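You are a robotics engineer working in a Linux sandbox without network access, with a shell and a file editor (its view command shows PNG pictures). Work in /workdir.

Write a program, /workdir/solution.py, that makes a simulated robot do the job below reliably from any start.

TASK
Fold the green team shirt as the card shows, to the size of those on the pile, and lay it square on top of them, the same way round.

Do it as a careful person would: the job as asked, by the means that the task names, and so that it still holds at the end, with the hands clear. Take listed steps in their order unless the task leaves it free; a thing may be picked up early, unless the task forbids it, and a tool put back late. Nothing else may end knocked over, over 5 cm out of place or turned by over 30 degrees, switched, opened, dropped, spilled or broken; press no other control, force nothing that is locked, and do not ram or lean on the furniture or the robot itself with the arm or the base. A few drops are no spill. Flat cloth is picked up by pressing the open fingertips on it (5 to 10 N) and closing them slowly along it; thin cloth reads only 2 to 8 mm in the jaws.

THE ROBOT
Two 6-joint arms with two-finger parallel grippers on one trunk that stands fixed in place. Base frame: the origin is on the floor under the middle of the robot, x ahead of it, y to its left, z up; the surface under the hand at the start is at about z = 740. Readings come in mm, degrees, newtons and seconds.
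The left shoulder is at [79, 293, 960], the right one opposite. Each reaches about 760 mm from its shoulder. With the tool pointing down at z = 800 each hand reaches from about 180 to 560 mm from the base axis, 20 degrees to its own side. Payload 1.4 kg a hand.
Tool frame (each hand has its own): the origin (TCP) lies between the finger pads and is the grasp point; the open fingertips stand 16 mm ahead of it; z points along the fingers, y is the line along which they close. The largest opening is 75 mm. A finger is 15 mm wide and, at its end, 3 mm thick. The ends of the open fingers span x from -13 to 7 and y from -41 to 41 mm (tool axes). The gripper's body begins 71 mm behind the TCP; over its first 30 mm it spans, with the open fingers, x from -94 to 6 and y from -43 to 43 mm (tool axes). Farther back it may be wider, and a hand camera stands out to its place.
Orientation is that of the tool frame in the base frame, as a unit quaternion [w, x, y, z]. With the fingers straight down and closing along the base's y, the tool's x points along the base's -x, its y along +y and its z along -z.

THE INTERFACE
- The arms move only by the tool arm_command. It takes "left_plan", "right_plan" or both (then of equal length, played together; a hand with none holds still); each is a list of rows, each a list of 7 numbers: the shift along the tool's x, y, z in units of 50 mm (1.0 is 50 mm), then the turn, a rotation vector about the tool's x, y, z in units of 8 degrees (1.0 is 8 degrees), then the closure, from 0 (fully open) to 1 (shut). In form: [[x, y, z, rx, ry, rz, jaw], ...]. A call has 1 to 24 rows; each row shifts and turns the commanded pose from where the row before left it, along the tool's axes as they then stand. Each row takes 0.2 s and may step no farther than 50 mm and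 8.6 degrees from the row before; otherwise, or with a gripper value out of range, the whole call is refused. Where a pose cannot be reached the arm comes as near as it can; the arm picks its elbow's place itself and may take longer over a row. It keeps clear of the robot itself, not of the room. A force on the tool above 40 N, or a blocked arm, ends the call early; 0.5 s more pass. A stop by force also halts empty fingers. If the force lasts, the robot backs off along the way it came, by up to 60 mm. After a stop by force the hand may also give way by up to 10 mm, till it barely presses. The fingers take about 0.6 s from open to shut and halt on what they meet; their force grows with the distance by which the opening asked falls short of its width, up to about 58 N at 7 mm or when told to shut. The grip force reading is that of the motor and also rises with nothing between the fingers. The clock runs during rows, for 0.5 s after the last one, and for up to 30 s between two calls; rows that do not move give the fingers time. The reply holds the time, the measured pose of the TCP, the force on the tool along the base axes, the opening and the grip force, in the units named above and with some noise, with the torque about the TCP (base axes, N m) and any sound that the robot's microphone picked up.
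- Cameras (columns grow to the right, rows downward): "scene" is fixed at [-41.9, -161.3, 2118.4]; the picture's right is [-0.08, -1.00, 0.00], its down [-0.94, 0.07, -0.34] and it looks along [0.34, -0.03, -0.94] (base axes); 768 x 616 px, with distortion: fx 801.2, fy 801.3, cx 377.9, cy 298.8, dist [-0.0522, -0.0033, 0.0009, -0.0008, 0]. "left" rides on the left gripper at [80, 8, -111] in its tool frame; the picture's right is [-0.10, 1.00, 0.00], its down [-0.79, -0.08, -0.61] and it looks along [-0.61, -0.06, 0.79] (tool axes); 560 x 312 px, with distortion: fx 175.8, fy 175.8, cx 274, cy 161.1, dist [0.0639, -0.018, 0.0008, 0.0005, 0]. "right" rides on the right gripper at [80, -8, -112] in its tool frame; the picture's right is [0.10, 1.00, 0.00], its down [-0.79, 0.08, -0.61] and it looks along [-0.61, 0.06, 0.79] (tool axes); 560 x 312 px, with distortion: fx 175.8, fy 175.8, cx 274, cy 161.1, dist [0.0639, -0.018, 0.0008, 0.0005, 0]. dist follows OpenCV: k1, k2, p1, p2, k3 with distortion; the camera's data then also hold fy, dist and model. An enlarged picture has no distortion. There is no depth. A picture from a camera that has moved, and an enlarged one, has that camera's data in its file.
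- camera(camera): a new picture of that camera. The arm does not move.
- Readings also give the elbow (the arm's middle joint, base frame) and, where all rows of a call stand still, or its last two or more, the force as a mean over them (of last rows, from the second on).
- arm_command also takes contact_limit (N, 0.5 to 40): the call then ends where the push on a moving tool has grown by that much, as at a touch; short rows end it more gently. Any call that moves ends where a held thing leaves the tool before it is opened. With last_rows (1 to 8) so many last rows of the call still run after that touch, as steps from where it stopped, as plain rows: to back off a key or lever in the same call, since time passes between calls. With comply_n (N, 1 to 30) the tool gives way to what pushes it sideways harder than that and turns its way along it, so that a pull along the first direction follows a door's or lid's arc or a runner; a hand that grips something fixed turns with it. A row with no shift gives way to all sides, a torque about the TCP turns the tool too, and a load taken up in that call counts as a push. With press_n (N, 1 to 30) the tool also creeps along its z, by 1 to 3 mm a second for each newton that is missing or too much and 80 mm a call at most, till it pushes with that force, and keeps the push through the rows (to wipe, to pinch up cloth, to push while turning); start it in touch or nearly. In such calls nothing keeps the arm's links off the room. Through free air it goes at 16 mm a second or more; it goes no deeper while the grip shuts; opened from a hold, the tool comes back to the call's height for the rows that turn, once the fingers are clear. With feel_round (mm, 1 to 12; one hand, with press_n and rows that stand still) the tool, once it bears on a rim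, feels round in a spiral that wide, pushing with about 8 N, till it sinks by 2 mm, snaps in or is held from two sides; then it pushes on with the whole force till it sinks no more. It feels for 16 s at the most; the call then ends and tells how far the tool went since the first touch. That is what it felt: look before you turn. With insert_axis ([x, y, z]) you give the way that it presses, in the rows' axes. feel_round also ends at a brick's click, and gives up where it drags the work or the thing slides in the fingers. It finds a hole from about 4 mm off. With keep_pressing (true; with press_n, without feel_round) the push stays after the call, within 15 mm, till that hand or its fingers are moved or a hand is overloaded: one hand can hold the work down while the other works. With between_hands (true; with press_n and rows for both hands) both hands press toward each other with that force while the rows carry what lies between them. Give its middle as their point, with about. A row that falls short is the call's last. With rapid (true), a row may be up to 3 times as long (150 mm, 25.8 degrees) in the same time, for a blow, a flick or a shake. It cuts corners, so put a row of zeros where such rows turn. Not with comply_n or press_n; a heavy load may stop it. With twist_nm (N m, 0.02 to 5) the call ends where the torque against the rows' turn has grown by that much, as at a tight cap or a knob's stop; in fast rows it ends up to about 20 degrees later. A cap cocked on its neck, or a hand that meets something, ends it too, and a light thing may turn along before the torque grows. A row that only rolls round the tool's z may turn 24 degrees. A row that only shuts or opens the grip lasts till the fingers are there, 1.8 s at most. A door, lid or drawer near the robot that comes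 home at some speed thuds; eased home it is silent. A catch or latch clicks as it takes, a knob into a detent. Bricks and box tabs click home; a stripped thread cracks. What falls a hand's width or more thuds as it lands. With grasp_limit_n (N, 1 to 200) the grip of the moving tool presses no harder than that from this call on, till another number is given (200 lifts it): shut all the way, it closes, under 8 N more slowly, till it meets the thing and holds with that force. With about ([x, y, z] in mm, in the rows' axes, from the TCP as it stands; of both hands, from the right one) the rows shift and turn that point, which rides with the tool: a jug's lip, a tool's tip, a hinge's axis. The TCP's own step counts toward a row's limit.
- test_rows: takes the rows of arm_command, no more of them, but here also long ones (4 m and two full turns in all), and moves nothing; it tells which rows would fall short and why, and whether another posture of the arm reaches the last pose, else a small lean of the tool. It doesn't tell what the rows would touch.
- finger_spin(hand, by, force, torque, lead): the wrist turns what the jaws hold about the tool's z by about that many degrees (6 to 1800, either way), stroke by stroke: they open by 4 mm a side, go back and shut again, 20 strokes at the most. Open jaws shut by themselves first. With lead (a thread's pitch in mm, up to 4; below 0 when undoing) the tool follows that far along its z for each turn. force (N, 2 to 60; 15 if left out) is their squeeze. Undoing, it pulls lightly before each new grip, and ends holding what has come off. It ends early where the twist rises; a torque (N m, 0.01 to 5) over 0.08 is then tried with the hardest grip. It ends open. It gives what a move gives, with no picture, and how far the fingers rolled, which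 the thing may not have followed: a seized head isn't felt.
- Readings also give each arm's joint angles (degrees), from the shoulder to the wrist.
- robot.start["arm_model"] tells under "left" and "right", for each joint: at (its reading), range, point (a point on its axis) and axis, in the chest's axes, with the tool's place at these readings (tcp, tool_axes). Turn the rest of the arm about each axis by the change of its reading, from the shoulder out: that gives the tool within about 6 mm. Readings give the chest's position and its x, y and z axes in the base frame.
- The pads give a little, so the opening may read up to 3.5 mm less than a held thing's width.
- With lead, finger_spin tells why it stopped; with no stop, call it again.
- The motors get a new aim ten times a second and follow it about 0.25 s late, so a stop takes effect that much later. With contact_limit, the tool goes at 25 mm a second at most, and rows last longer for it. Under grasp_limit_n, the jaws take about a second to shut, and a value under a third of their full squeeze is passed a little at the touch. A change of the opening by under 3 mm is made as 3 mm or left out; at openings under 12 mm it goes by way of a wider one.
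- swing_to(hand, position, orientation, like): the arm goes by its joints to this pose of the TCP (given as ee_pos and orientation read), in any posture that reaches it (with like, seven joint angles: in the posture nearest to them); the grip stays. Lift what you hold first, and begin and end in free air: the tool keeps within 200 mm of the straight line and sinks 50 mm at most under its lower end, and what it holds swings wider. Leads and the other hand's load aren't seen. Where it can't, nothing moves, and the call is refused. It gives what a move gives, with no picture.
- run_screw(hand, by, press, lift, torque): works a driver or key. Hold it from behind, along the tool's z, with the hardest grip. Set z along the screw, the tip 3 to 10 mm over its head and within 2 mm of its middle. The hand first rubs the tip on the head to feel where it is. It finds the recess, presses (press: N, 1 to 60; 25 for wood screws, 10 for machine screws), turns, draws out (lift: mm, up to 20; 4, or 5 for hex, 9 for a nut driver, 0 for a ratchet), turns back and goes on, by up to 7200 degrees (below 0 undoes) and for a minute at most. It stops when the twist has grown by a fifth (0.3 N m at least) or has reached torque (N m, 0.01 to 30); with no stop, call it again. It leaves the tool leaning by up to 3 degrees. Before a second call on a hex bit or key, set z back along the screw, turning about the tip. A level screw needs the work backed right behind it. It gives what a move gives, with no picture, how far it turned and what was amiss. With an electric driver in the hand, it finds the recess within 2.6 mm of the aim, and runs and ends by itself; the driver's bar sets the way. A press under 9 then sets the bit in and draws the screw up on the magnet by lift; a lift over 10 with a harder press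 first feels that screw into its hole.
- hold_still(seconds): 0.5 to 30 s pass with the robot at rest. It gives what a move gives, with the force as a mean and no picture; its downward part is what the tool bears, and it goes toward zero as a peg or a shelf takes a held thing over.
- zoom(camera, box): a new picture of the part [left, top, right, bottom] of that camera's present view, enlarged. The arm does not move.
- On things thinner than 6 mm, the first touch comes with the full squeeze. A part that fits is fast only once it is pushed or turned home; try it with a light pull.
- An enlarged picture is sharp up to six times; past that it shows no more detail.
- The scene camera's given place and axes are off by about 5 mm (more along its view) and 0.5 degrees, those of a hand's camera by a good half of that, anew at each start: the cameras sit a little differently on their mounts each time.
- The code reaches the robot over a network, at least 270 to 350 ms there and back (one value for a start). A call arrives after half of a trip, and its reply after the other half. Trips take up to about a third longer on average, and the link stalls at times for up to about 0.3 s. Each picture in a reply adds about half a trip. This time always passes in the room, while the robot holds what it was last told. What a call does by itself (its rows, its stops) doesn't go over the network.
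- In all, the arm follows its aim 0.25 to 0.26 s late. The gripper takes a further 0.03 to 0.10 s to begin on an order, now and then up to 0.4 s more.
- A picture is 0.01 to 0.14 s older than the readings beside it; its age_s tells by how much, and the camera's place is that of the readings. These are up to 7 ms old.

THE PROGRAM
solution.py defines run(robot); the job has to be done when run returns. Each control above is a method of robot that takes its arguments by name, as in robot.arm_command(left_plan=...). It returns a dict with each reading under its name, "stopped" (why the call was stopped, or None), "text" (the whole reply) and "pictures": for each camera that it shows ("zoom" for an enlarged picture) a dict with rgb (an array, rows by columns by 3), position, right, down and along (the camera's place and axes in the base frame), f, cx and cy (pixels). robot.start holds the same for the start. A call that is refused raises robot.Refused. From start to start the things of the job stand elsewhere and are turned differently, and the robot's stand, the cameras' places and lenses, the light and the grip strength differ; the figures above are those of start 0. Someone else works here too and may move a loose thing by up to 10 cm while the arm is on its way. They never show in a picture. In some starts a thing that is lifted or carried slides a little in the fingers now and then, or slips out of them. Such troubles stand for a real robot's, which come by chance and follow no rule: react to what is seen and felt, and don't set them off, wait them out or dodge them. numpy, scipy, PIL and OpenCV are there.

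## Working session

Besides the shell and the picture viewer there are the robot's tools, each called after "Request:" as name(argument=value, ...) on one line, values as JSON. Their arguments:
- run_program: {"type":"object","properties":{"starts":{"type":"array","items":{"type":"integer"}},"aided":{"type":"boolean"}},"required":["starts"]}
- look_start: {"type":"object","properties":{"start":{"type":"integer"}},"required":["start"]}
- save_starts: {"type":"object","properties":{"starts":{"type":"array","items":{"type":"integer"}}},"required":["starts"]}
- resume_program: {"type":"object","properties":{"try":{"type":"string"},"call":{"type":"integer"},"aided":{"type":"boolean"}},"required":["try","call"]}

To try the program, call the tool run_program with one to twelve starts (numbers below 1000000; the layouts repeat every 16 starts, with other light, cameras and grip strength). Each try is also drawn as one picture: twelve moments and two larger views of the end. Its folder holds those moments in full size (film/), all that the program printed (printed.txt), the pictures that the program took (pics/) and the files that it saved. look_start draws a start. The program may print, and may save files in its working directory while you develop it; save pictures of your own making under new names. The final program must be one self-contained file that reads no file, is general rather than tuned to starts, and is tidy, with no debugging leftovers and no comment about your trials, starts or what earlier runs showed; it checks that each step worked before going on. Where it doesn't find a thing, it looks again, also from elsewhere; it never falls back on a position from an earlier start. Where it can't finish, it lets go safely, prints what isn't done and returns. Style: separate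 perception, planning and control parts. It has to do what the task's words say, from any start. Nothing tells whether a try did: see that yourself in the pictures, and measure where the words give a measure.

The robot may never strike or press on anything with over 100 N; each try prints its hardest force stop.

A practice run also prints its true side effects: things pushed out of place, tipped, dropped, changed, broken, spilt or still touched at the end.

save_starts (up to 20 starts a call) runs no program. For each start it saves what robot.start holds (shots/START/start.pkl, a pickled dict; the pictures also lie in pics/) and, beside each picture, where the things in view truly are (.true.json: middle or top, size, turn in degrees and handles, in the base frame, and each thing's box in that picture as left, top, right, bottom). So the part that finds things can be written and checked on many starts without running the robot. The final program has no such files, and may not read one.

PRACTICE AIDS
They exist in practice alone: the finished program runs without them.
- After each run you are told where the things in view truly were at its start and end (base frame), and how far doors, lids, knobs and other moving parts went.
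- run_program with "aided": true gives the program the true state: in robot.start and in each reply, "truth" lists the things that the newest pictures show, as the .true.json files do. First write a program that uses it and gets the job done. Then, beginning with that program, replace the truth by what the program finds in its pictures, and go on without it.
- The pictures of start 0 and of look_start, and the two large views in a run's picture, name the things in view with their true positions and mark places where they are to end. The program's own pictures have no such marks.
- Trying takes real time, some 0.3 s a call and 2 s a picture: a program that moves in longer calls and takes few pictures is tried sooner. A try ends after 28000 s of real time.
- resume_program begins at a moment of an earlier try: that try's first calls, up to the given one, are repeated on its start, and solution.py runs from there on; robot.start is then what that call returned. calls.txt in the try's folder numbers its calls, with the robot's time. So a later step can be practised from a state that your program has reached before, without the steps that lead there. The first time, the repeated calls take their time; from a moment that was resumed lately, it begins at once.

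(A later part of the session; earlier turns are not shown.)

View /tmp/a.png

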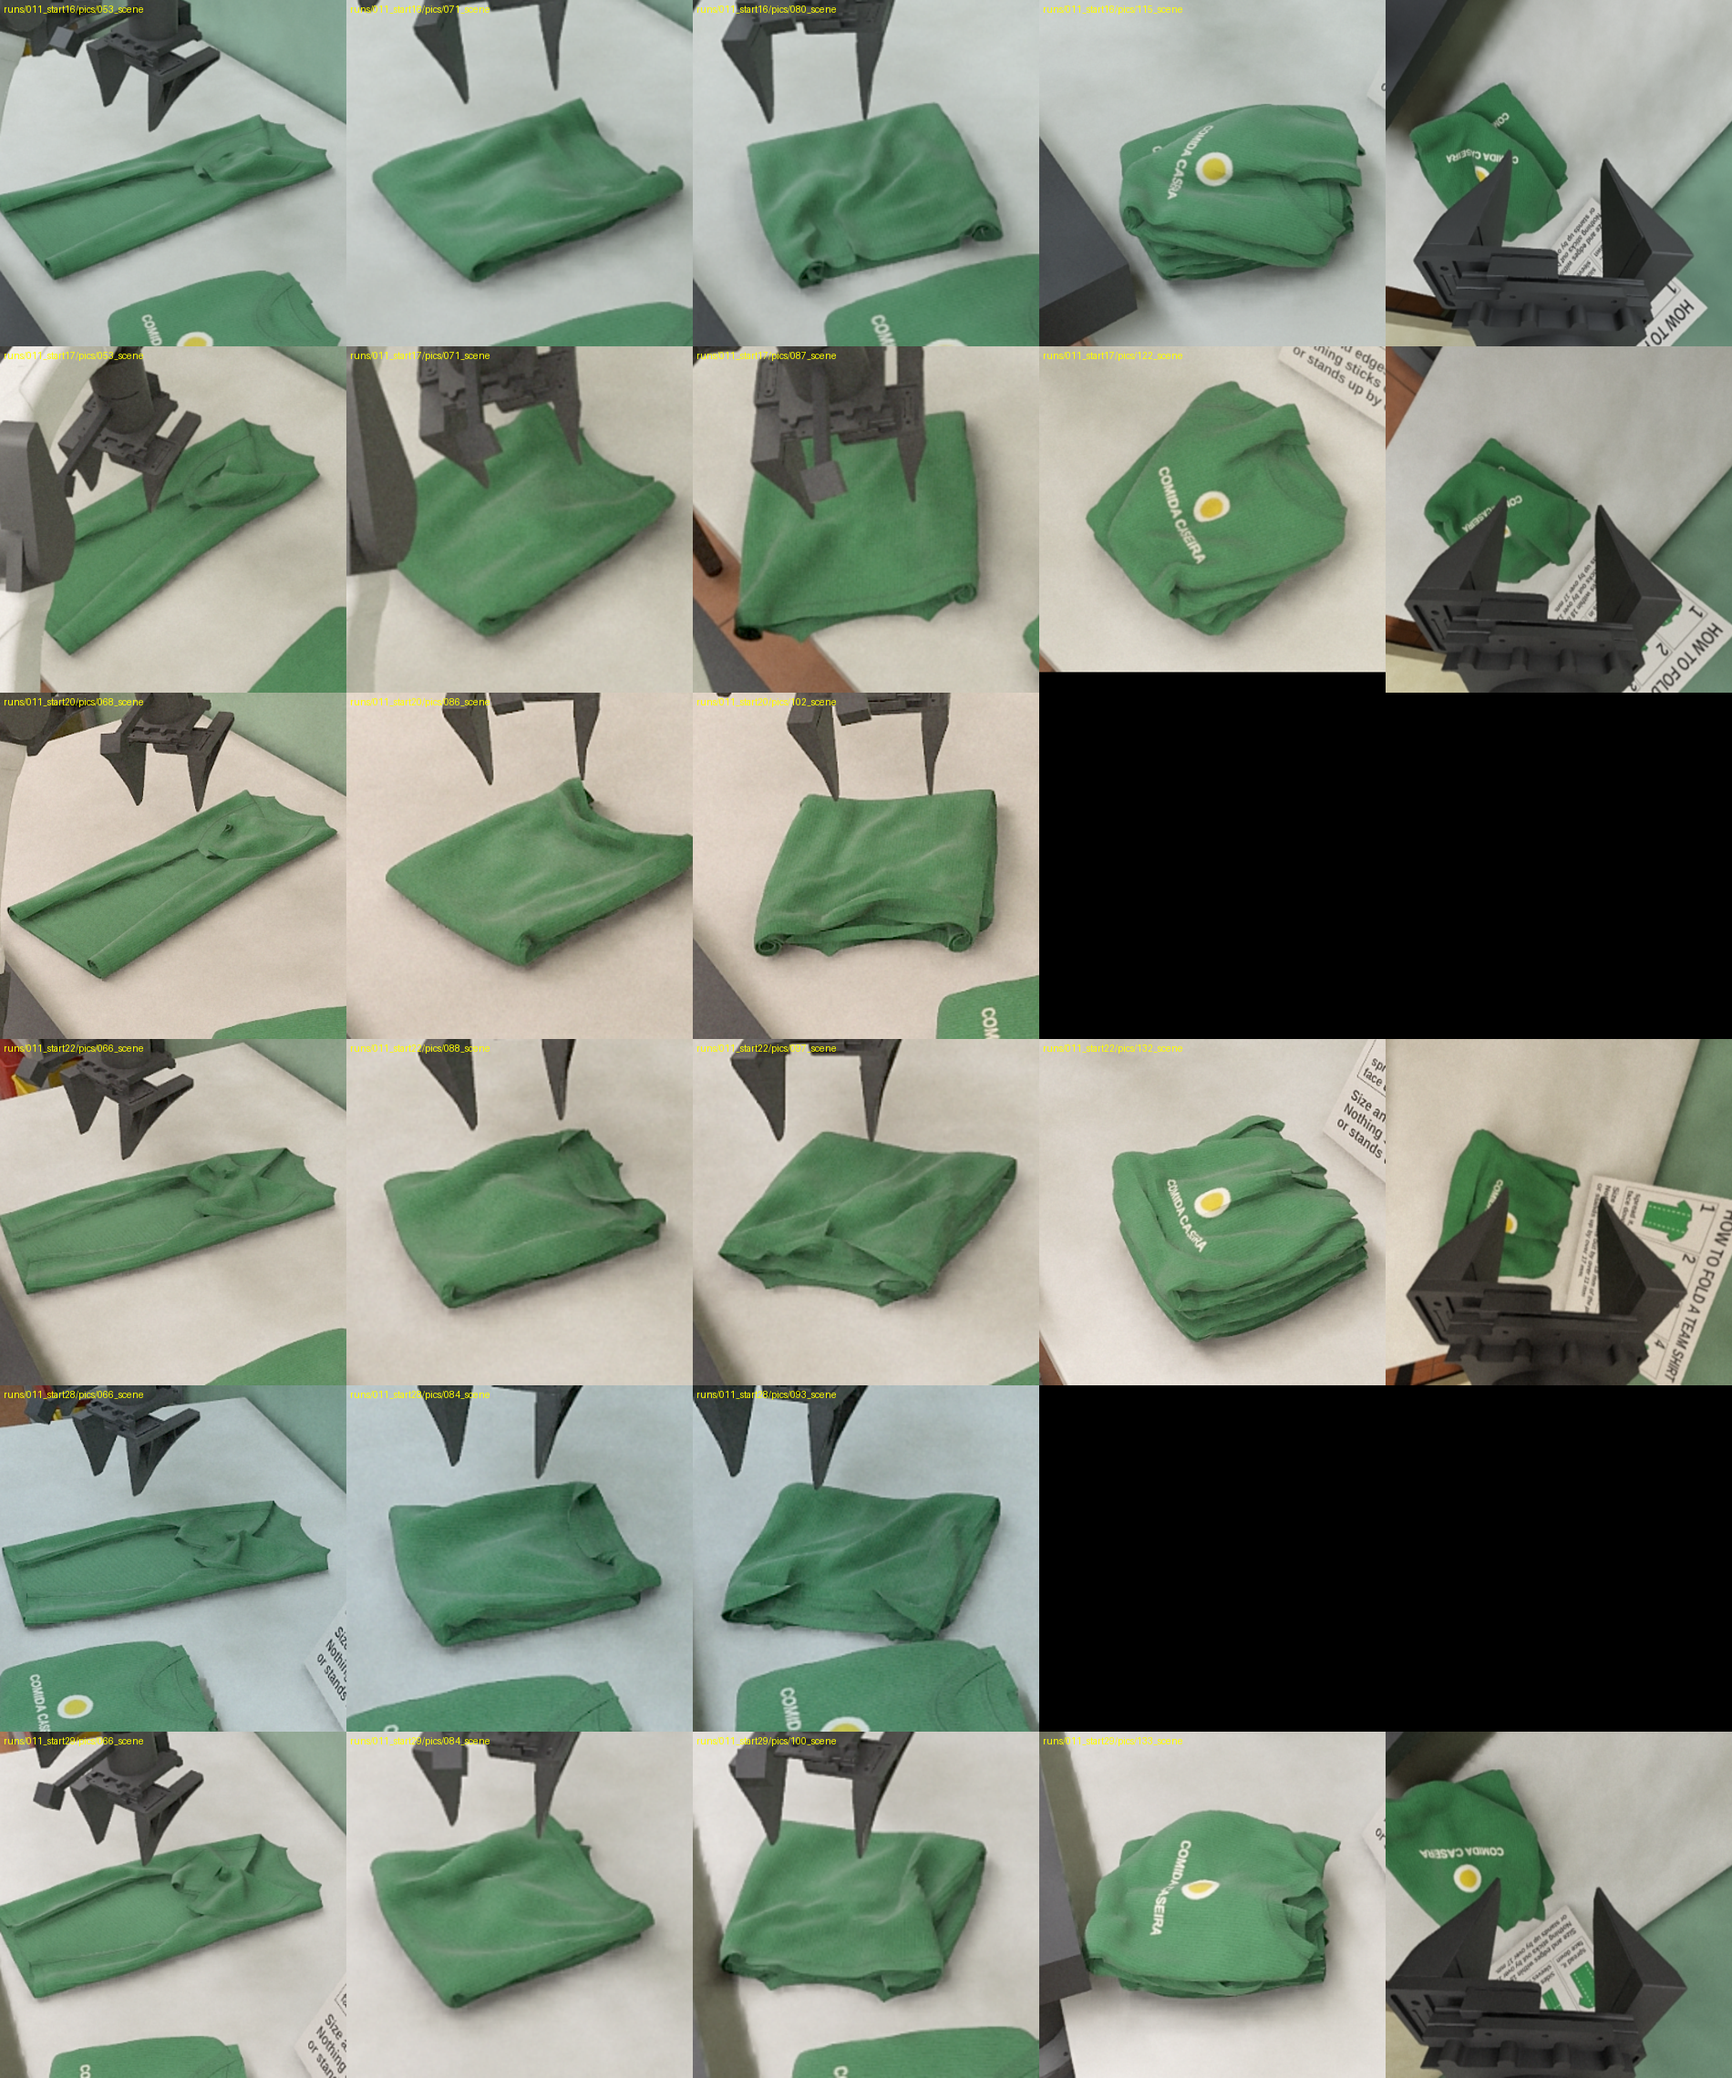

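```bash
cd /workdir; wc -l src/* dev/*.py; cat src/a_geometry.py; cat dev/tune.py dev/x2.py dev/hooks.py dev/snap.py
```

```text
   203 src/a_geometry.py
   352 src/b_perception.py
   313 src/c_planning.py
   112 src/d_control.py
   275 src/e_job.py
    48 dev/cal.py
    34 dev/cal2.py
    12 dev/crop.py
    45 dev/e1.py
    74 dev/e2.py
    42 dev/e3.py
    84 dev/e4.py
    43 dev/e5.py
   115 dev/e6.py
     5 dev/ed.py
    22 dev/fin.py
    48 dev/fitcol.py
    32 dev/fitcol2.py
    67 dev/hooks.py
    14 dev/lay_feas.py
   134 dev/lib0.py
   131 dev/lib1.py
    15 dev/mock.py
    14 dev/mont.py
     9 dev/probe_parse.py
     5 dev/sheet.py
    34 dev/sim.py
    19 dev/snap.py
    24 dev/t_cal.py
    15 dev/t_feas.py
    15 dev/t_feas2.py
    13 dev/t_logo.py
    15 dev/t_logo0.py
    12 dev/t_logo1.py
     3 dev/tune.py
    14 dev/tv.py
    20 dev/util.py
    16 dev/x1.py
     3 dev/x2.py
  2451 total
"""Fold the green team shirt as the card shows and lay it on the pile.

The hands first look at the spread shirt from several sides; its outline tells
where it lies and how far each arm's readings are off. Then the sides go in,
the hem goes up to the collar, the packet is turned round on the table, taken
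along its fold by the long edges of the fingers, and laid face up on the pile.

Units are mm, degrees and newtons. A garment's own axes are u (towards the
collar) and v (to the left of that).
"""
from collections import namedtuple

import cv2
import numpy as np
from scipy.spatial.transform import Rotation

# ---------------------------------------------------------------- geometry

TABLE = 740.0
UP = np.array([0.0, 0.0, 1.0])
SIDE = {"left": 1, "right": -1}
OTHER = {"left": "right", "right": "left"}


class GiveUp(Exception):
    """The job cannot go on; the message says why."""


def dot(a, b):
    return (a * b).sum(-1)


def norm(a):
    return np.linalg.norm(a, axis=-1)


def wrap(angle):
    return (angle + 180) % 360 - 180


def heading(yaw):
    a = np.radians(yaw)
    return np.stack([np.cos(a), np.sin(a), 0 * a], -1)


def bearing(vector):
    return np.degrees(np.arctan2(vector[..., 1], vector[..., 0]))


def stacked(*columns):
    return np.stack(np.broadcast_arrays(*columns), -1).astype(float)


def turned(degrees):
    return Rotation.from_rotvec(np.radians(degrees)).as_matrix()


def turn_between(a, b):
    return np.degrees(Rotation.from_matrix(a.T @ b).as_rotvec())


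class Frame:
    """Level axes: u along the given yaw, v to its left, z up from the origin."""

    def __init__(self, origin, yaw, height=TABLE):
        self.origin = np.array([origin[0], origin[1], height], float)
        self.yaw = float(wrap(yaw))
        self.u, self.v = heading(self.yaw), heading(self.yaw + 90)

    def at(self, u, v, z=0.0):
        return self.origin + stacked(u, v, z) @ np.array([self.u, self.v, UP])

    def uv(self, points):
        offset = np.asarray(points, float)[..., :2] - self.origin[:2]
        return offset @ np.array([self.u[:2], self.v[:2]]).T

    def moved(self, u=0.0, v=0.0, turn=0.0):
        return Frame(self.at(u, v), self.yaw + turn, self.origin[2])

    def __str__(self):
        return "x %.0f, y %.0f, turned %.1f" % (*self.origin[:2], self.yaw)


# -------------------------------------------------------------- kinematics

BASE = {hand: np.array([60.0, 300.0 * s, 960.0]) for hand, s in SIDE.items()}
SHOULDER, UPPER_ARM, FOREARM, WRIST = 20.0, 264.0, 252.2, 74.0
ELBOW_BEND = 0.2402
TOOL = np.array([44.0, 0.0, 166.6])       # the TCP from the wrist, tool axes
STIFFNESS = np.array([80.0, 80.0, 80.0, 10.0, 10.0, 10.0]) * 1000   # N mm/rad
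PLATFORM = np.array([[-300.0, -470.0, 788.0], [167.0, 470.0, 862.0]])
HULL = np.array([                         # spheres round the hand: x, y, z, r
    [82, 0, -113, 34], [-85, 35, -85, 17], [-85, -35, -85, 17],
    [0, 35, -80, 17], [0, -35, -80, 17], [-44, 35, -85, 17],
    [-44, -35, -85, 17], [0, 25, 5, 8], [0, -25, 5, 8], [-44, 0, -160, 42],
], float)


def orient(angles):
    """Tool axes for (yaw, lean, roll); at zero the fingers point down.

    The fingers close across the yaw. Lean swings them forward along it, and
    roll swings them to its left.
    """
    angles = np.asarray(angles, float)
    euler = (angles[..., [0, 2, 1]] * [1, 1, -1]).reshape(-1, 3)
    axes = Rotation.from_euler("ZXY", euler, degrees=True).as_matrix()
    return (axes * [-1, 1, -1]).reshape(angles.shape[:-1] + (3, 3))


def inverse(hand, position, axes):
    """Joint angles for a tool pose, and the room left before full stretch."""
    x, z = axes[..., 0], axes[..., 2]
    wrist = position - axes @ TOOL - BASE[hand]
    swing = bearing(wrist)
    out, across = heading(swing), heading(swing + 90)
    pitch = np.arctan2(dot(z, out), z[..., 2]) % (2 * np.pi)
    link = np.sin(pitch)[..., None] * out + np.cos(pitch)[..., None] * UP
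    reach = wrist - WRIST * link - SHOULDER * out
    a, b = UPPER_ARM, FOREARM
    d = np.clip(norm(reach), 30, a + b - 0.1)
    shoulder = (np.arctan2(dot(reach, out), reach[..., 2])
                - np.arccos((a * a + d * d - b * b) / (2 * a * d)))
    elbow = np.pi + ELBOW_BEND - np.arccos((a * a + b * b - d * d) / (2 * a * b))
    unrolled = np.cross(across, link)
    sway = np.arcsin(np.clip(dot(z, across), -1, 1))
    spin = np.arctan2(dot(x, np.cross(z, unrolled)), dot(x, unrolled))
    rest = np.degrees([shoulder, elbow, pitch - shoulder - elbow, sway, spin])
    return np.stack([swing, *rest], -1), a + b - norm(reach)


def forward(hand, joints):
    """The tool's position and axes at these joint angles."""
    out, across = heading(joints[..., 0]), heading(joints[..., 0] + 90)
    q = np.moveaxis(np.radians(joints), -1, 0)[..., None]

    def along(pitch):
        return np.sin(pitch) * out + np.cos(pitch) * UP

    link = along(q[1] + q[2] + q[3])
    wrist = (BASE[hand] + SHOULDER * out + UPPER_ARM * along(q[1])
             + FOREARM * along(q[1] + q[2] - ELBOW_BEND) + WRIST * link)
    z = np.cos(q[4]) * link + np.sin(q[4]) * across
    unrolled = along(q[1] + q[2] + q[3] + np.pi / 2)
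    x = np.cos(q[5]) * unrolled + np.sin(q[5]) * np.cross(z, unrolled)
    axes = np.stack([x, np.cross(z, x), z], -1)
    return wrist + axes @ TOOL, axes


def box_distance(points, box):
    d = np.maximum(box[0] - points, points - box[1])
    return norm(np.maximum(d, 0)) + np.minimum(d.max(-1), 0)


class Arm:
    """One arm, with the errors of its readings and of its camera's place.

    error holds six joint offsets, a shift of the base and one of the camera.
    """

    spread = np.array([1, 1.5, 1.5, 3, 3, 3, 8, 8, 6, 2.5, 2.5, 2.5], float)

    def __init__(self, hand):
        self.hand = hand
        self.error = np.zeros(12)

    def pose(self, joints, error=None):
        """Where the tool truly is when the motors read these angles."""
        error = self.error if error is None else error
        position, axes = forward(self.hand, joints + error[:6])
        return position + error[6:9], axes

    def joints(self, position, axes):
        """The motor angles that truly bring the tool to this pose."""
        joints, _ = inverse(self.hand, position - self.error[6:9], axes)
        return joints - self.error[:6]

    def margin(self, position, axes):
        """How far a pose keeps from the joints' ends and the robot's body."""
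        q, slack = inverse(self.hand, position - self.error[6:9], axes)
        q = q - self.error[:6]
        position, axes = forward(self.hand, q)
        spheres = position[..., None, :] + np.swapaxes(axes @ HULL[:, :3].T, -1, -2)
        radius = HULL[:, 3]
        out, pitch = heading(q[..., 0]), np.radians(q[..., 1:2])
        upper = (np.sin(pitch) * out + np.cos(pitch) * UP)[..., None, :]
        offset = spheres - (BASE[self.hand] + SHOULDER * out)[..., None, :]
        offset -= np.clip(dot(offset, upper), 0, UPPER_ARM)[..., None] * upper
        foot = spheres - BASE[self.hand]
        foot[..., 2] = np.maximum(foot[..., 2], 0)
        return np.min([
            slack / 1.5, (q[..., 2] - 14) / 2, 175 - q[..., 2], 88 - abs(q[..., 3]),
            88 - abs(q[..., 4]), 118 - abs(q[..., 5]),
            (box_distance(spheres, PLATFORM) - radius).min(-1),
            (norm(offset) - 48 - radius).min(-1),
            (norm(foot) - 50 - radius).min(-1)], 0)

    def pressing(self, joints, point, force):
        """The aim at which the soft joints press a tool point down that hard."""
        position, axes = forward(self.hand, joints + np.eye(7, 6) * 0.1)
        height = (position + axes @ point)[:, 2]
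        lever = (height[:6] - height[6]) / np.radians(0.1)
        return joints - np.degrees(force * lever / STIFFNESS)
from types import SimpleNamespace
TUNE=SimpleNamespace(du=4,over=0,rise=.4,bow=0,cg=24,cu=18,cdu=0,cover=0,crise=.8,csweep=22,taut=8,corner=True,inset=27,hforce=5,
  lean=-38,bite=34,clampz=6,stop=35,z1=20,ex=1.4,tip=15,cforce=8,force=6,H=270,uend=475,hsweep=30,hz1=32,spinforce=6,mark=(-24,0))
V={'A':dict(corner=False,du=4,over=0),'B':dict(du=0,bow=-15),'C':dict(du=8),'D':dict(cg=30,cu=26,du=4,rise=.6)}
PLAN={0:('A',8,34),3:('B',8,34),12:('C',8,34),8:('D',8,34),1:('A',14,42),6:('B',14,42),10:('C',14,42),13:('D',14,42),4:('A',2,28),9:('B',2,28),2:('C',2,28),11:('D',2,28)}
_v,_t,_b=PLAN[START%16]; TUNE.__dict__.update(V[_v],taut=_t,bite=_b); log('VARIANT',_v,_t,_b)
import os,re,time,builtins,pickle,traceback,json
np.set_printoptions(precision=1,suppress=True,linewidth=220)
_m=re.search(r'start(\d+)',os.getcwd()); START=int(_m.group(1)) if _m else int(os.environ.get('START',0))
def log(*a):
    with open('log.txt','a') as f: builtins.print(*a,file=f)
T0=time.time(); D=SimpleNamespace(n=0,truth=None,pile=None,job=None,pics=[],npic=0)
def angles_of(R):
    e=Rotation.from_matrix(R*[-1,1,-1]).as_euler('ZXY',degrees=True); return np.round([e[0],-e[2],e[1]],1)
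def true_frame(t):
    o=np.array(t['own_corners'])[:,:2]; o=(o[0]+o[1])/2; return Frame(o,bearing(np.array(t['neck'][:2])-o))
def local(F,t,key='own_corners'):
    return str([[*np.round(F.uv(p)).astype(int).tolist(),int(p[2]-F.origin[2])] for p in t[key]+[t['neck']]]).replace(' ','')+' top %d'%(t['top_z']-F.origin[2])
class Proxy:
    def __init__(s,r): s.r=r; s.start=r.start; s.Refused=getattr(r,'Refused',Exception); s.note(r.start)
    def note(s,r):
        for t in r.get('truth') or []:
            if t['name']=='green team shirt': D.truth=t
            if 'folded' in t['name'] and t['centre'][2]>785: D.pile=Frame(t['centre'],t['yaw']+90,802)
    def arm_command(s,**k):
        r=s.r.arm_command(**k); D.n+=1
        if r['stopped'] or 'short' in r['text']: log('   STOP',r['stopped'],[l for l in r['text'].split('\n') if 'short' in l])
        return r
    def camera(s,**k):
        r=s.r.camera(**k); D.n+=1; s.note(r); D.pics.append((D.n,k['camera'])); return r
    def test_rows(s,**k):
        r=s.r.test_rows(**k); D.n+=1; log('   test',r['text'][:170].replace('\n',' ')); return r
_play=Body.play
def play(s,paths):
    try: _play(s,paths)
    finally:
        for h in paths:
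            c,m,r=s.aim(h),s.pose(h),s.state
            log(f"  c{D.n} t={r['time']} rt={time.time()-T0:.0f} {h} n={len(paths[h])} room={room(s.arms[h],paths[h]):.0f} at={m.position.round()} {angles_of(m.axes).round()} err={m.position-c.position} F={r[h+'_ft_force']} op={r[h+'_opening']}")
Body.play=play
def show(x):
    if isinstance(x,Fit): return f'{x.frame} size {x.size} doubt {x.doubt} support {x.support}'
    if isinstance(x,Frame): return str(x)+' z %.0f'%x.origin[2]
    return str(x)[:80]
def trace(name):
    f=getattr(Job,name)
    def g(s,*a,**k):
        n0=D.n; t0=time.process_time(); r=f(s,*a,**k); log(f'{name} c{n0}-{D.n} cpu {time.process_time()-t0:.1f} ->',show(r))
        if name in ('find_pile','check_pile'): log('    pile',s.pile and show(s.pile),'| true',D.pile)
        if D.truth and isinstance(r,(Fit,Frame)):
            F=r.frame if isinstance(r,Fit) else r
            if name in('laid_print','check_result'): log('    print at',s.pile.uv(F.origin),round(wrap(F.yaw-s.pile.yaw),1),'true',local(D.pile,D.truth,'corners'),local(D.pile,D.truth))
            else: log('    true own',local(F,D.truth),'corners',local(F,D.truth,'corners'))
        if name=='survey':
            log('    errors',*[c.error for c in s.body.cameras.values()])
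        pickle.dump(dict(n=D.n,aims={h:tuple(v) for h,v in s.body.aims.items()},errors={h:c.error for h,c in s.body.cameras.items()},
            mounts={h:(s.body.cameras[h].offset,s.body.cameras[h].axes) for h in SIDE},pile=s.pile and (s.pile.origin,s.pile.yaw)),open('state.pkl','wb'))
        return r
    setattr(Job,name,g)
for _n in 'survey find_pile find_spread flip find_strip take_hem find_packet check_pile choose_sense laid_print check_result'.split():
    if hasattr(Job,_n): trace(_n)
_fit=fit_outline
def fit_outline(views,frame,*a,**k):
    r=_fit(views,frame,*a,**k); log('   fit',len(views),'views; from',frame,'->',show(r)); return r
_mis=mismatch
def mismatch(views,*a,**k):
    r=_mis(views,*a,**k)
    if len(views)>1 or r[0]>8: log('   mismatch',len(views),np.round(r))
    return r
_run=run
def run(robot):
    try: _run(Proxy(robot))
    except Exception: log(traceback.format_exc()); builtins.print(traceback.format_exc()[-400:])
def snap(name,*cams):
    f=getattr(Job,name)
    def g(s,*a,**k):
        r=f(s,*a,**k); s.body.look(*cams)
        if D.truth: log('    snap',name,D.n,local(D.F,D.truth))
        return r
    setattr(Job,name,g)
_fs=Job.fold_sides
def fold_sides(s,shirt): D.F=shirt; return _fs(s,shirt)
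Job.fold_sides=fold_sides
snap('flip','scene')
_ps=Body.play
def play(s,paths):
    _ps(s,paths)
    if getattr(D,'laying',0) and s.aims['right'].gap<30: s.look('scene')
Body.play=play
_lp=Job.lay_on_pile
def lay_on_pile(s,*a): D.laying=1; _lp(s,*a); D.laying=0
Job.lay_on_pile=lay_on_pile
```

```bash
cd /workdir; cat src/c_planning.py
```

```text
# ---------------------------------------------------------------- planning

Pose = namedtuple("Pose", "position axes gap")
OPEN = 75.0
FOLDED = np.array([244.0, 215.0, 21.0])       # length, width, thickness
CORNERS = np.array([[1, 1], [1, -1], [-1, -1], [-1, 1]])
SHIRT_MIDDLE = np.array([255.0, 0.0])
ROOM = 8.0                                    # the margin that a path should keep


def fingertips(axes):
    """The tool point with which the ends of the fingers meet the table."""
    return stacked(-7 * np.clip(6 * axes[..., 2, 0], -1, 1), 0, 16)


def blades(axes):
    """The middle of the fingers' long edges, as a tool point."""
    return np.broadcast_to([-51.0, 0.0, -19.0], axes.shape[:-1])


def placed(point, axes, gap=OPEN, touch=fingertips):
    return Pose(point - dot(axes, touch(axes)[..., None, :]), axes, gap)


def shifted(pose, shift=0.0, gap=None):
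    return Pose(pose.position + shift, pose.axes, pose.gap if gap is None else gap)


def pressed(arm, pose, force, touch=fingertips):
    """The aim that holds a pose against the table with that force."""
    joints = arm.pressing(arm.joints(pose.position, pose.axes), touch(pose.axes), force)
    return Pose(*arm.pose(joints), pose.gap)


def line(a, b, rows):
    turn = turn_between(a.axes, b.axes)
    return [Pose(a.position + s * (b.position - a.position), a.axes @ turned(s * turn),
                 a.gap + s * (b.gap - a.gap)) for s in np.arange(1, rows + 1) / rows]


def rows_between(a, b, step=49.0, turn=8.5):
    return int(max(norm(a.position - b.position) / step,
                   norm(turn_between(a.axes, b.axes)) / turn)) + 1


def swing(arm, a, b, rows=None):
    """A path through free air along which the joints move evenly."""
    rows = rows or rows_between(a, b, 42, 7.5)
    first, last = arm.joints(a.position, a.axes), arm.joints(b.position, b.axes)
    return [Pose(*arm.pose(first + s * (last - first)), a.gap + s * (b.gap - a.gap))
            for s in np.arange(1, rows + 1) / rows]


def room(arm, path):
    return arm.margin(np.array([p.position for p in path]), np.array([p.axes for p in path])).min()


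def steer(arm, points, wish, leeway, touch=fingertips):
    """The angles nearest to the wished ones at which the arm follows the points.

    leeway gives a step and a number of steps for each of yaw, lean and roll.
    """
    points = np.atleast_2d(points)
    steps = np.stack(np.meshgrid(*[np.arange(-n, n + 1) for _, n in leeway]), -1).reshape(-1, 3)
    angles = np.broadcast_to(wish, points.shape)[:, None] + steps * [s for s, _ in leeway]
    poses = placed(points[:, None], orient(angles), touch=touch)
    cost = dot(steps, steps) + 30 * np.maximum(ROOM - arm.margin(poses.position, poses.axes), 0)
    total, before = cost[0], []
    if len(points) > 1:
        jump = 4.0 * norm(steps[:, None] - steps) ** 2
        for here in cost[1:]:
            before.append((total[:, None] + jump).argmin(0))
            total = (total[:, None] + jump).min(0) + here
    choice = [total.argmin()]
    for links in before[::-1]:
        choice.insert(0, links[choice[0]])
    return angles[np.arange(len(points)), choice]


def follow(points, angles, gap=0.0, touch=fingertips):
    return [placed(p, axes, gap, touch) for p, axes in zip(points, orient(angles))]


class Grip:
    """A pinch: one finger stays at the point, the other gathers cloth up to it."""

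    def __init__(self, arm, point, outward, angles, opening, touch=fingertips):
        self.arm, self.point, self.opening, self.touch = arm, point, opening, touch
        self.angles, self.axes = angles, orient(angles)
        self.outward = self.axes[:, 1] * np.sign(self.axes[:, 1] @ outward)

    def pose(self, height=0.0, gap=None):
        gap = self.opening if gap is None else gap
        level = self.outward * [1, 1, 0]
        lift = height + abs(self.outward[2]) * gap / 2
        return placed(self.point + level * gap / 2 + UP * lift, self.axes, gap, self.touch)

    def approach(self):
        return [self.pose(75), self.pose(50), self.pose(28)]

    def closing(self, force):
        start, end = (pressed(self.arm, self.pose(0, gap), force, self.touch)
                      for gap in (self.opening, 0))
        return (line(self.pose(28), self.pose(), 3) + line(self.pose(), start, 2) + [start]
                + line(start, end, 6) + [end] * 2)


def letting_go(end, onward, sweep, back):
    """Open away from the cloth, brush its gathered edge out and rise."""
    across = end.axes[:, 1] * np.sign(end.axes[:, 1] @ onward)
    opened = shifted(end, 15 * across + UP * max(0, -30 * across[2]), 30.0)
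    swept = shifted(opened, sweep * onward)
    return (line(end, opened, 2) + [opened] + line(opened, swept, 3)
            + line(swept, shifted(swept, back + 45 * UP), 2))


def arc(start, end, rise, rows):
    """Points of a half turn from start to end; rise is 1 for a half circle."""
    angle = np.linspace(0, np.pi, rows + 1)[:, None]
    return (start + (end - start) * (1 - np.cos(angle)) / 2
            + UP * rise * norm(end - start) / 2 * np.sin(angle))


Flip = namedtuple("Flip", "grip carry release room")


def plan_flip(arm, shirt, side, start, end, opening, wish, leeway, rise, sweep, rows, bow=0.0):
    """Pinch the shirt at (u, v) on one side and turn that part over, inward."""
    inward = -side * shirt.v
    here, there = shirt.at(start[0], side * start[1]), shirt.at(end[0], side * end[1], end[2])
    first, = steer(arm, here - inward * opening / 2, wish, leeway[:2] + [(1, 0)])
    last, = steer(arm, there + inward * (sweep + 12), [2 * shirt.yaw - first[0], wish[1], 20 * side], leeway)
    grip = Grip(arm, here, -inward, first, opening)
    points = arc(here + 8 * UP, there, rise, rows) + bow * np.sin(np.linspace(0, np.pi, rows + 1))[:, None] * shirt.u
    carry = follow(points, np.linspace(first, last, rows + 1))
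    outward = heading(bearing(there - BASE[arm.hand]))
    back = -35 * outward * (norm(there - BASE[arm.hand]) > 500)
    release = letting_go(carry[-1], inward, sweep, back)
    return Flip(grip, carry, release, room(arm, grip.approach() + [grip.pose()] + carry + release))


def plan_sleeve(arm, shirt, side):
    """Take a sleeve by its cuff and lay it across, the shirt's side with it."""
    return plan_flip(arm, shirt, side, (359, 231), (359 + TUNE.du, FOLDED[1] - 231 - TUNE.over, 18), 46,
                     (shirt.yaw + 25 * side, 8, 0), [(5, 5), (8, 6), (8, 6)], TUNE.rise, 35, 16, TUNE.bow)


def plan_corner(arm, shirt, side):
    """Turn a corner of the hem in."""
    v = 182 - TUNE.cg
    return plan_flip(arm, shirt, side, (TUNE.cu, v), (TUNE.cu + TUNE.cdu, FOLDED[1] - v - TUNE.cover, 14), TUNE.cg + 20,
                     (shirt.yaw, -10, 0), [(5, 3), (5, 3), (8, 2)], TUNE.crise, TUNE.csweep, 9)


def best_plan(planner, arms, shirt, side):
    """The plan for the arm on that side, or for the other if it has more room."""
    near, far = (planner(arms[hand], shirt, side) for hand in list(SIDE)[::side])
    return near if near.room >= min(far.room, ROOM - 2) else far


HEM_BITE = 32.0


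def plan_hem_grips(arms, strip, across, lean):
    """Two pinches on the hem, the hands leaning apart to clear one another."""
    grips = {}
    for hand, side in SIDE.items():
        point = strip.at(HEM_BITE, across[hand])
        angles, = steer(arms[hand], point - 24 * strip.u, (strip.yaw - 90 * side, lean, 0),
                        [(1, 0), (1, 0), (3, 8)])
        grips[hand] = Grip(arms[hand], point, -strip.u, angles, 48)
    return grips


def plan_hem_path(grips, strip, u, v, z):
    """Carry both pinches along a path of their midpoint, the hem taut between."""
    half = norm(grips["left"].point - grips["right"].point) / 2 + TUNE.taut * np.clip(np.maximum.accumulate(z) / 60, 0, 1)
    paths = {}
    for hand, grip in grips.items():
        points = strip.at(u, v + SIDE[hand] * half, z)
        paths[hand] = follow(points, steer(grip.arm, points, grip.angles * [1, 1, 0],
                                           [(1, 0), (1, 0), (4, 12)]))
    return paths


def hem_room(arms, shirt):
    grips = plan_hem_grips(arms, shirt, {"left": 80, "right": -80}, 22)
    return min(room(g.arm, g.approach() + [g.pose()]) for g in grips.values())


def plan_slide(arms, shirt, shift):
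    """Draw the spread shirt along by a fingertip near its leading edge."""
    way = shift / norm(shift)
    start, span, _ = outline_sides(spread_outline())
    rim = np.linspace(start, start + span, 30).reshape(-1, 2) - SHIRT_MIDDLE
    lead = rim[np.argmax(rim @ way / norm(rim))] * 0.85 + SHIRT_MIDDLE
    points = shirt.at(*np.linspace(lead, lead + shift, int(norm(shift) / 12) + 3).T)
    plans = []
    for arm in arms.values():
        yaw = bearing(points[0] - BASE[arm.hand])
        angles = max((steer(arm, p, (yaw, 5, 0), [(1, 0), (4, 12), (1, 0)])[0] for p in points[[0, -1]]),
                     key=lambda a: abs(a[1] - 5))
        path = follow(points, [angles] * len(points))
        plans.append((min(room(arm, path + [shifted(path[0], 70 * UP)]), ROOM) - abs(angles[1]) / 20, arm, path))
    return max(plans, key=lambda plan: plan[0])[1:]


def working_room(arms, shirt):
    """The least room that any pinch on the spread shirt would leave."""
    least = hem_room(arms, shirt) - 8
    for planner in (plan_sleeve, plan_corner):
        for side in (-1, 1):
            if least > -4:
                least = min(least, best_plan(planner, arms, shirt, side).room)
    return least


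def choose_shift(arms, shirt):
    """The shortest slide (u, v) that brings the whole shirt within easy reach."""
    if working_room(arms, shirt) >= 2:
        return np.zeros(2)
    best = np.array([250.0, np.clip(shirt.origin[1], -60, 200)])
    shifts = [shirt.uv(best + [x, y]) for x in (0, 12, -10) for y in (0, -25, 25)]
    rooms = [min(working_room(arms, shirt.moved(*s)), 3) - abs(s[1]) / 25 for s in shifts]
    return shifts[np.argmax(rooms)]


SPIN_GAIN = 0.73


def plan_spin(arm, packet, goal):
    """Turn and shift the packet under the open fingertips; it lags the turn."""
    turn = wrap(goal.yaw - packet.yaw + 60) - 60
    turn = np.clip(turn / SPIN_GAIN, -200, 200)
    rows = int(max(abs(turn) / 8, norm(goal.origin - packet.origin) / 20)) + 3
    points = np.linspace(packet.at(0, 0, 8), goal.at(0, 0, 8), rows)
    yaws = bearing(points - BASE[arm.hand]).mean() + turn * np.linspace(-0.5, 0.5, rows)
    angles = steer(arm, points, stacked(yaws, 13, 0), [(1, 0), (3, 6), (3, 2)])
    return follow(points, angles, OPEN)


def clamp_angles(facing, sense, tip=0.0):
    """Blades level along an edge that faces that way; sense picks their direction."""
    return stacked(facing + 90 * sense, TUNE.lean, -sense * tip)


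def plan_clamp(arm, packet, length, sense):
    """Take the packet's fold between the long edges of the fingers."""
    point = packet.at(TUNE.bite - length / 2, 0, TUNE.clampz)
    opening = TUNE.bite + 22
    angles, = steer(arm, point - packet.u * opening / 2, clamp_angles(packet.yaw + 180, sense),
                    [(3, 2), (1, 0), (3, 2)], blades)
    return Grip(arm, point, -packet.u, angles, opening, blades)


def clamp_room(arm, packet, length, sense):
    grip = plan_clamp(arm, packet, length, sense)
    return room(arm, grip.approach() + [grip.pose()])


def choose_turning_place(arm, packet, pile, sense):
    """Where to leave the packet: fold away from the arm, clear of pile and edge."""
    corners = CORNERS * FOLDED[:2] / 2
    rim = np.linspace(corners, np.roll(corners, 1, 0), 8).reshape(-1, 2)
    best = (np.inf, None)
    for x in range(335, 440, 15):
        for y in range(-100, 110, 15):
            for skew in (0, 8):
                goal = Frame((x, y), bearing(np.array([x, y, 0]) - BASE[arm.hand]) + 180 + skew * sense)
                gap = (abs(pile.uv(goal.at(*rim.T))) - FOLDED[:2] / 2).max(1).min()
                cost = norm(goal.origin - packet.origin) + 8 * max(45 - gap, 0)
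                if cost < best[0]:
                    near = [goal.moved(-15, 0, t) for t in (-10, 10)]
                    cost += 20 * max(ROOM - min(clamp_room(arm, f, FOLDED[0], sense) for f in near), 0)
                    best = min(best, (cost, goal), key=lambda b: b[0])
    return best[1]


def plan_lift(grip, packet, length, sense):
    """Peel the packet off the table from its fold, till it hangs free."""
    top = packet.at(length / 2 - 40, 0, length - TUNE.bite + 25)
    angle = np.linspace(0, np.pi / 2, 13)[:, None]
    span = top - grip.point
    points = grip.point + 8 * UP + span * ([1, 1, 0] * (1 - np.cos(angle)) + UP * np.sin(angle))
    wish = clamp_angles(packet.yaw + 180, sense)
    return follow(points, steer(grip.arm, points, wish, [(3, 5), (1, 0), (6, 4)], blades), 0, blades)


def lay_points(pile, length):
    """Down behind the pile, then forward over it so that the collar trails."""
    hang, share = length - TUNE.bite + 5, np.linspace(0, 1, 17)
    far, near = FOLDED[0] / 2 + 25, TUNE.stop - FOLDED[0] / 2
    low = TUNE.z1 + (hang - 35 - TUNE.z1) * (1 - np.minimum(share / 0.9, 1) ** TUNE.ex)
    return (pile.at(np.r_[far, far, far + (near - far) * share], 0, np.r_[hang + 25, hang - 5, low]),
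            np.r_[0, 0, share] * TUNE.tip)


def plan_lay(arm, start, facing, pile, length, sense):
    """Carry the hanging packet round to the pile and lay it on; also the room left."""
    lay, tip = lay_points(pile, length)
    base, share = BASE[arm.hand], np.r_[0, 0, (1 - np.cos(np.linspace(0, np.pi, 17)[:-1])) / 2]
    ends = np.array([start, lay[0]]) - base
    carry = base + heading(np.interp(share, [0, 1], bearing(ends))) * np.interp(share, [0, 1], norm(ends[:, :2]))[:, None]
    carry[:, 2] = np.interp(np.arange(len(share)), [0, 4], [start[2], lay[0, 2]])
    facings = facing + wrap(pile.yaw - facing) * np.r_[share, np.ones(len(lay))]
    points = np.r_[carry, lay]
    angles = steer(arm, points, clamp_angles(facings, sense, np.r_[0 * share, tip]),
                   [(3, 5), (1, 0), (6, 12)], blades)
    path = follow(points, angles, 0, blades)
    wish = clamp_angles(pile.yaw, sense, TUNE.tip)
    return path[:len(carry) + 1], path[len(carry) + 1:], room(arm, path) - 0.05 * abs(wrap(angles[-8:] - wish)).mean(0) @ [4, 0, 1]
```

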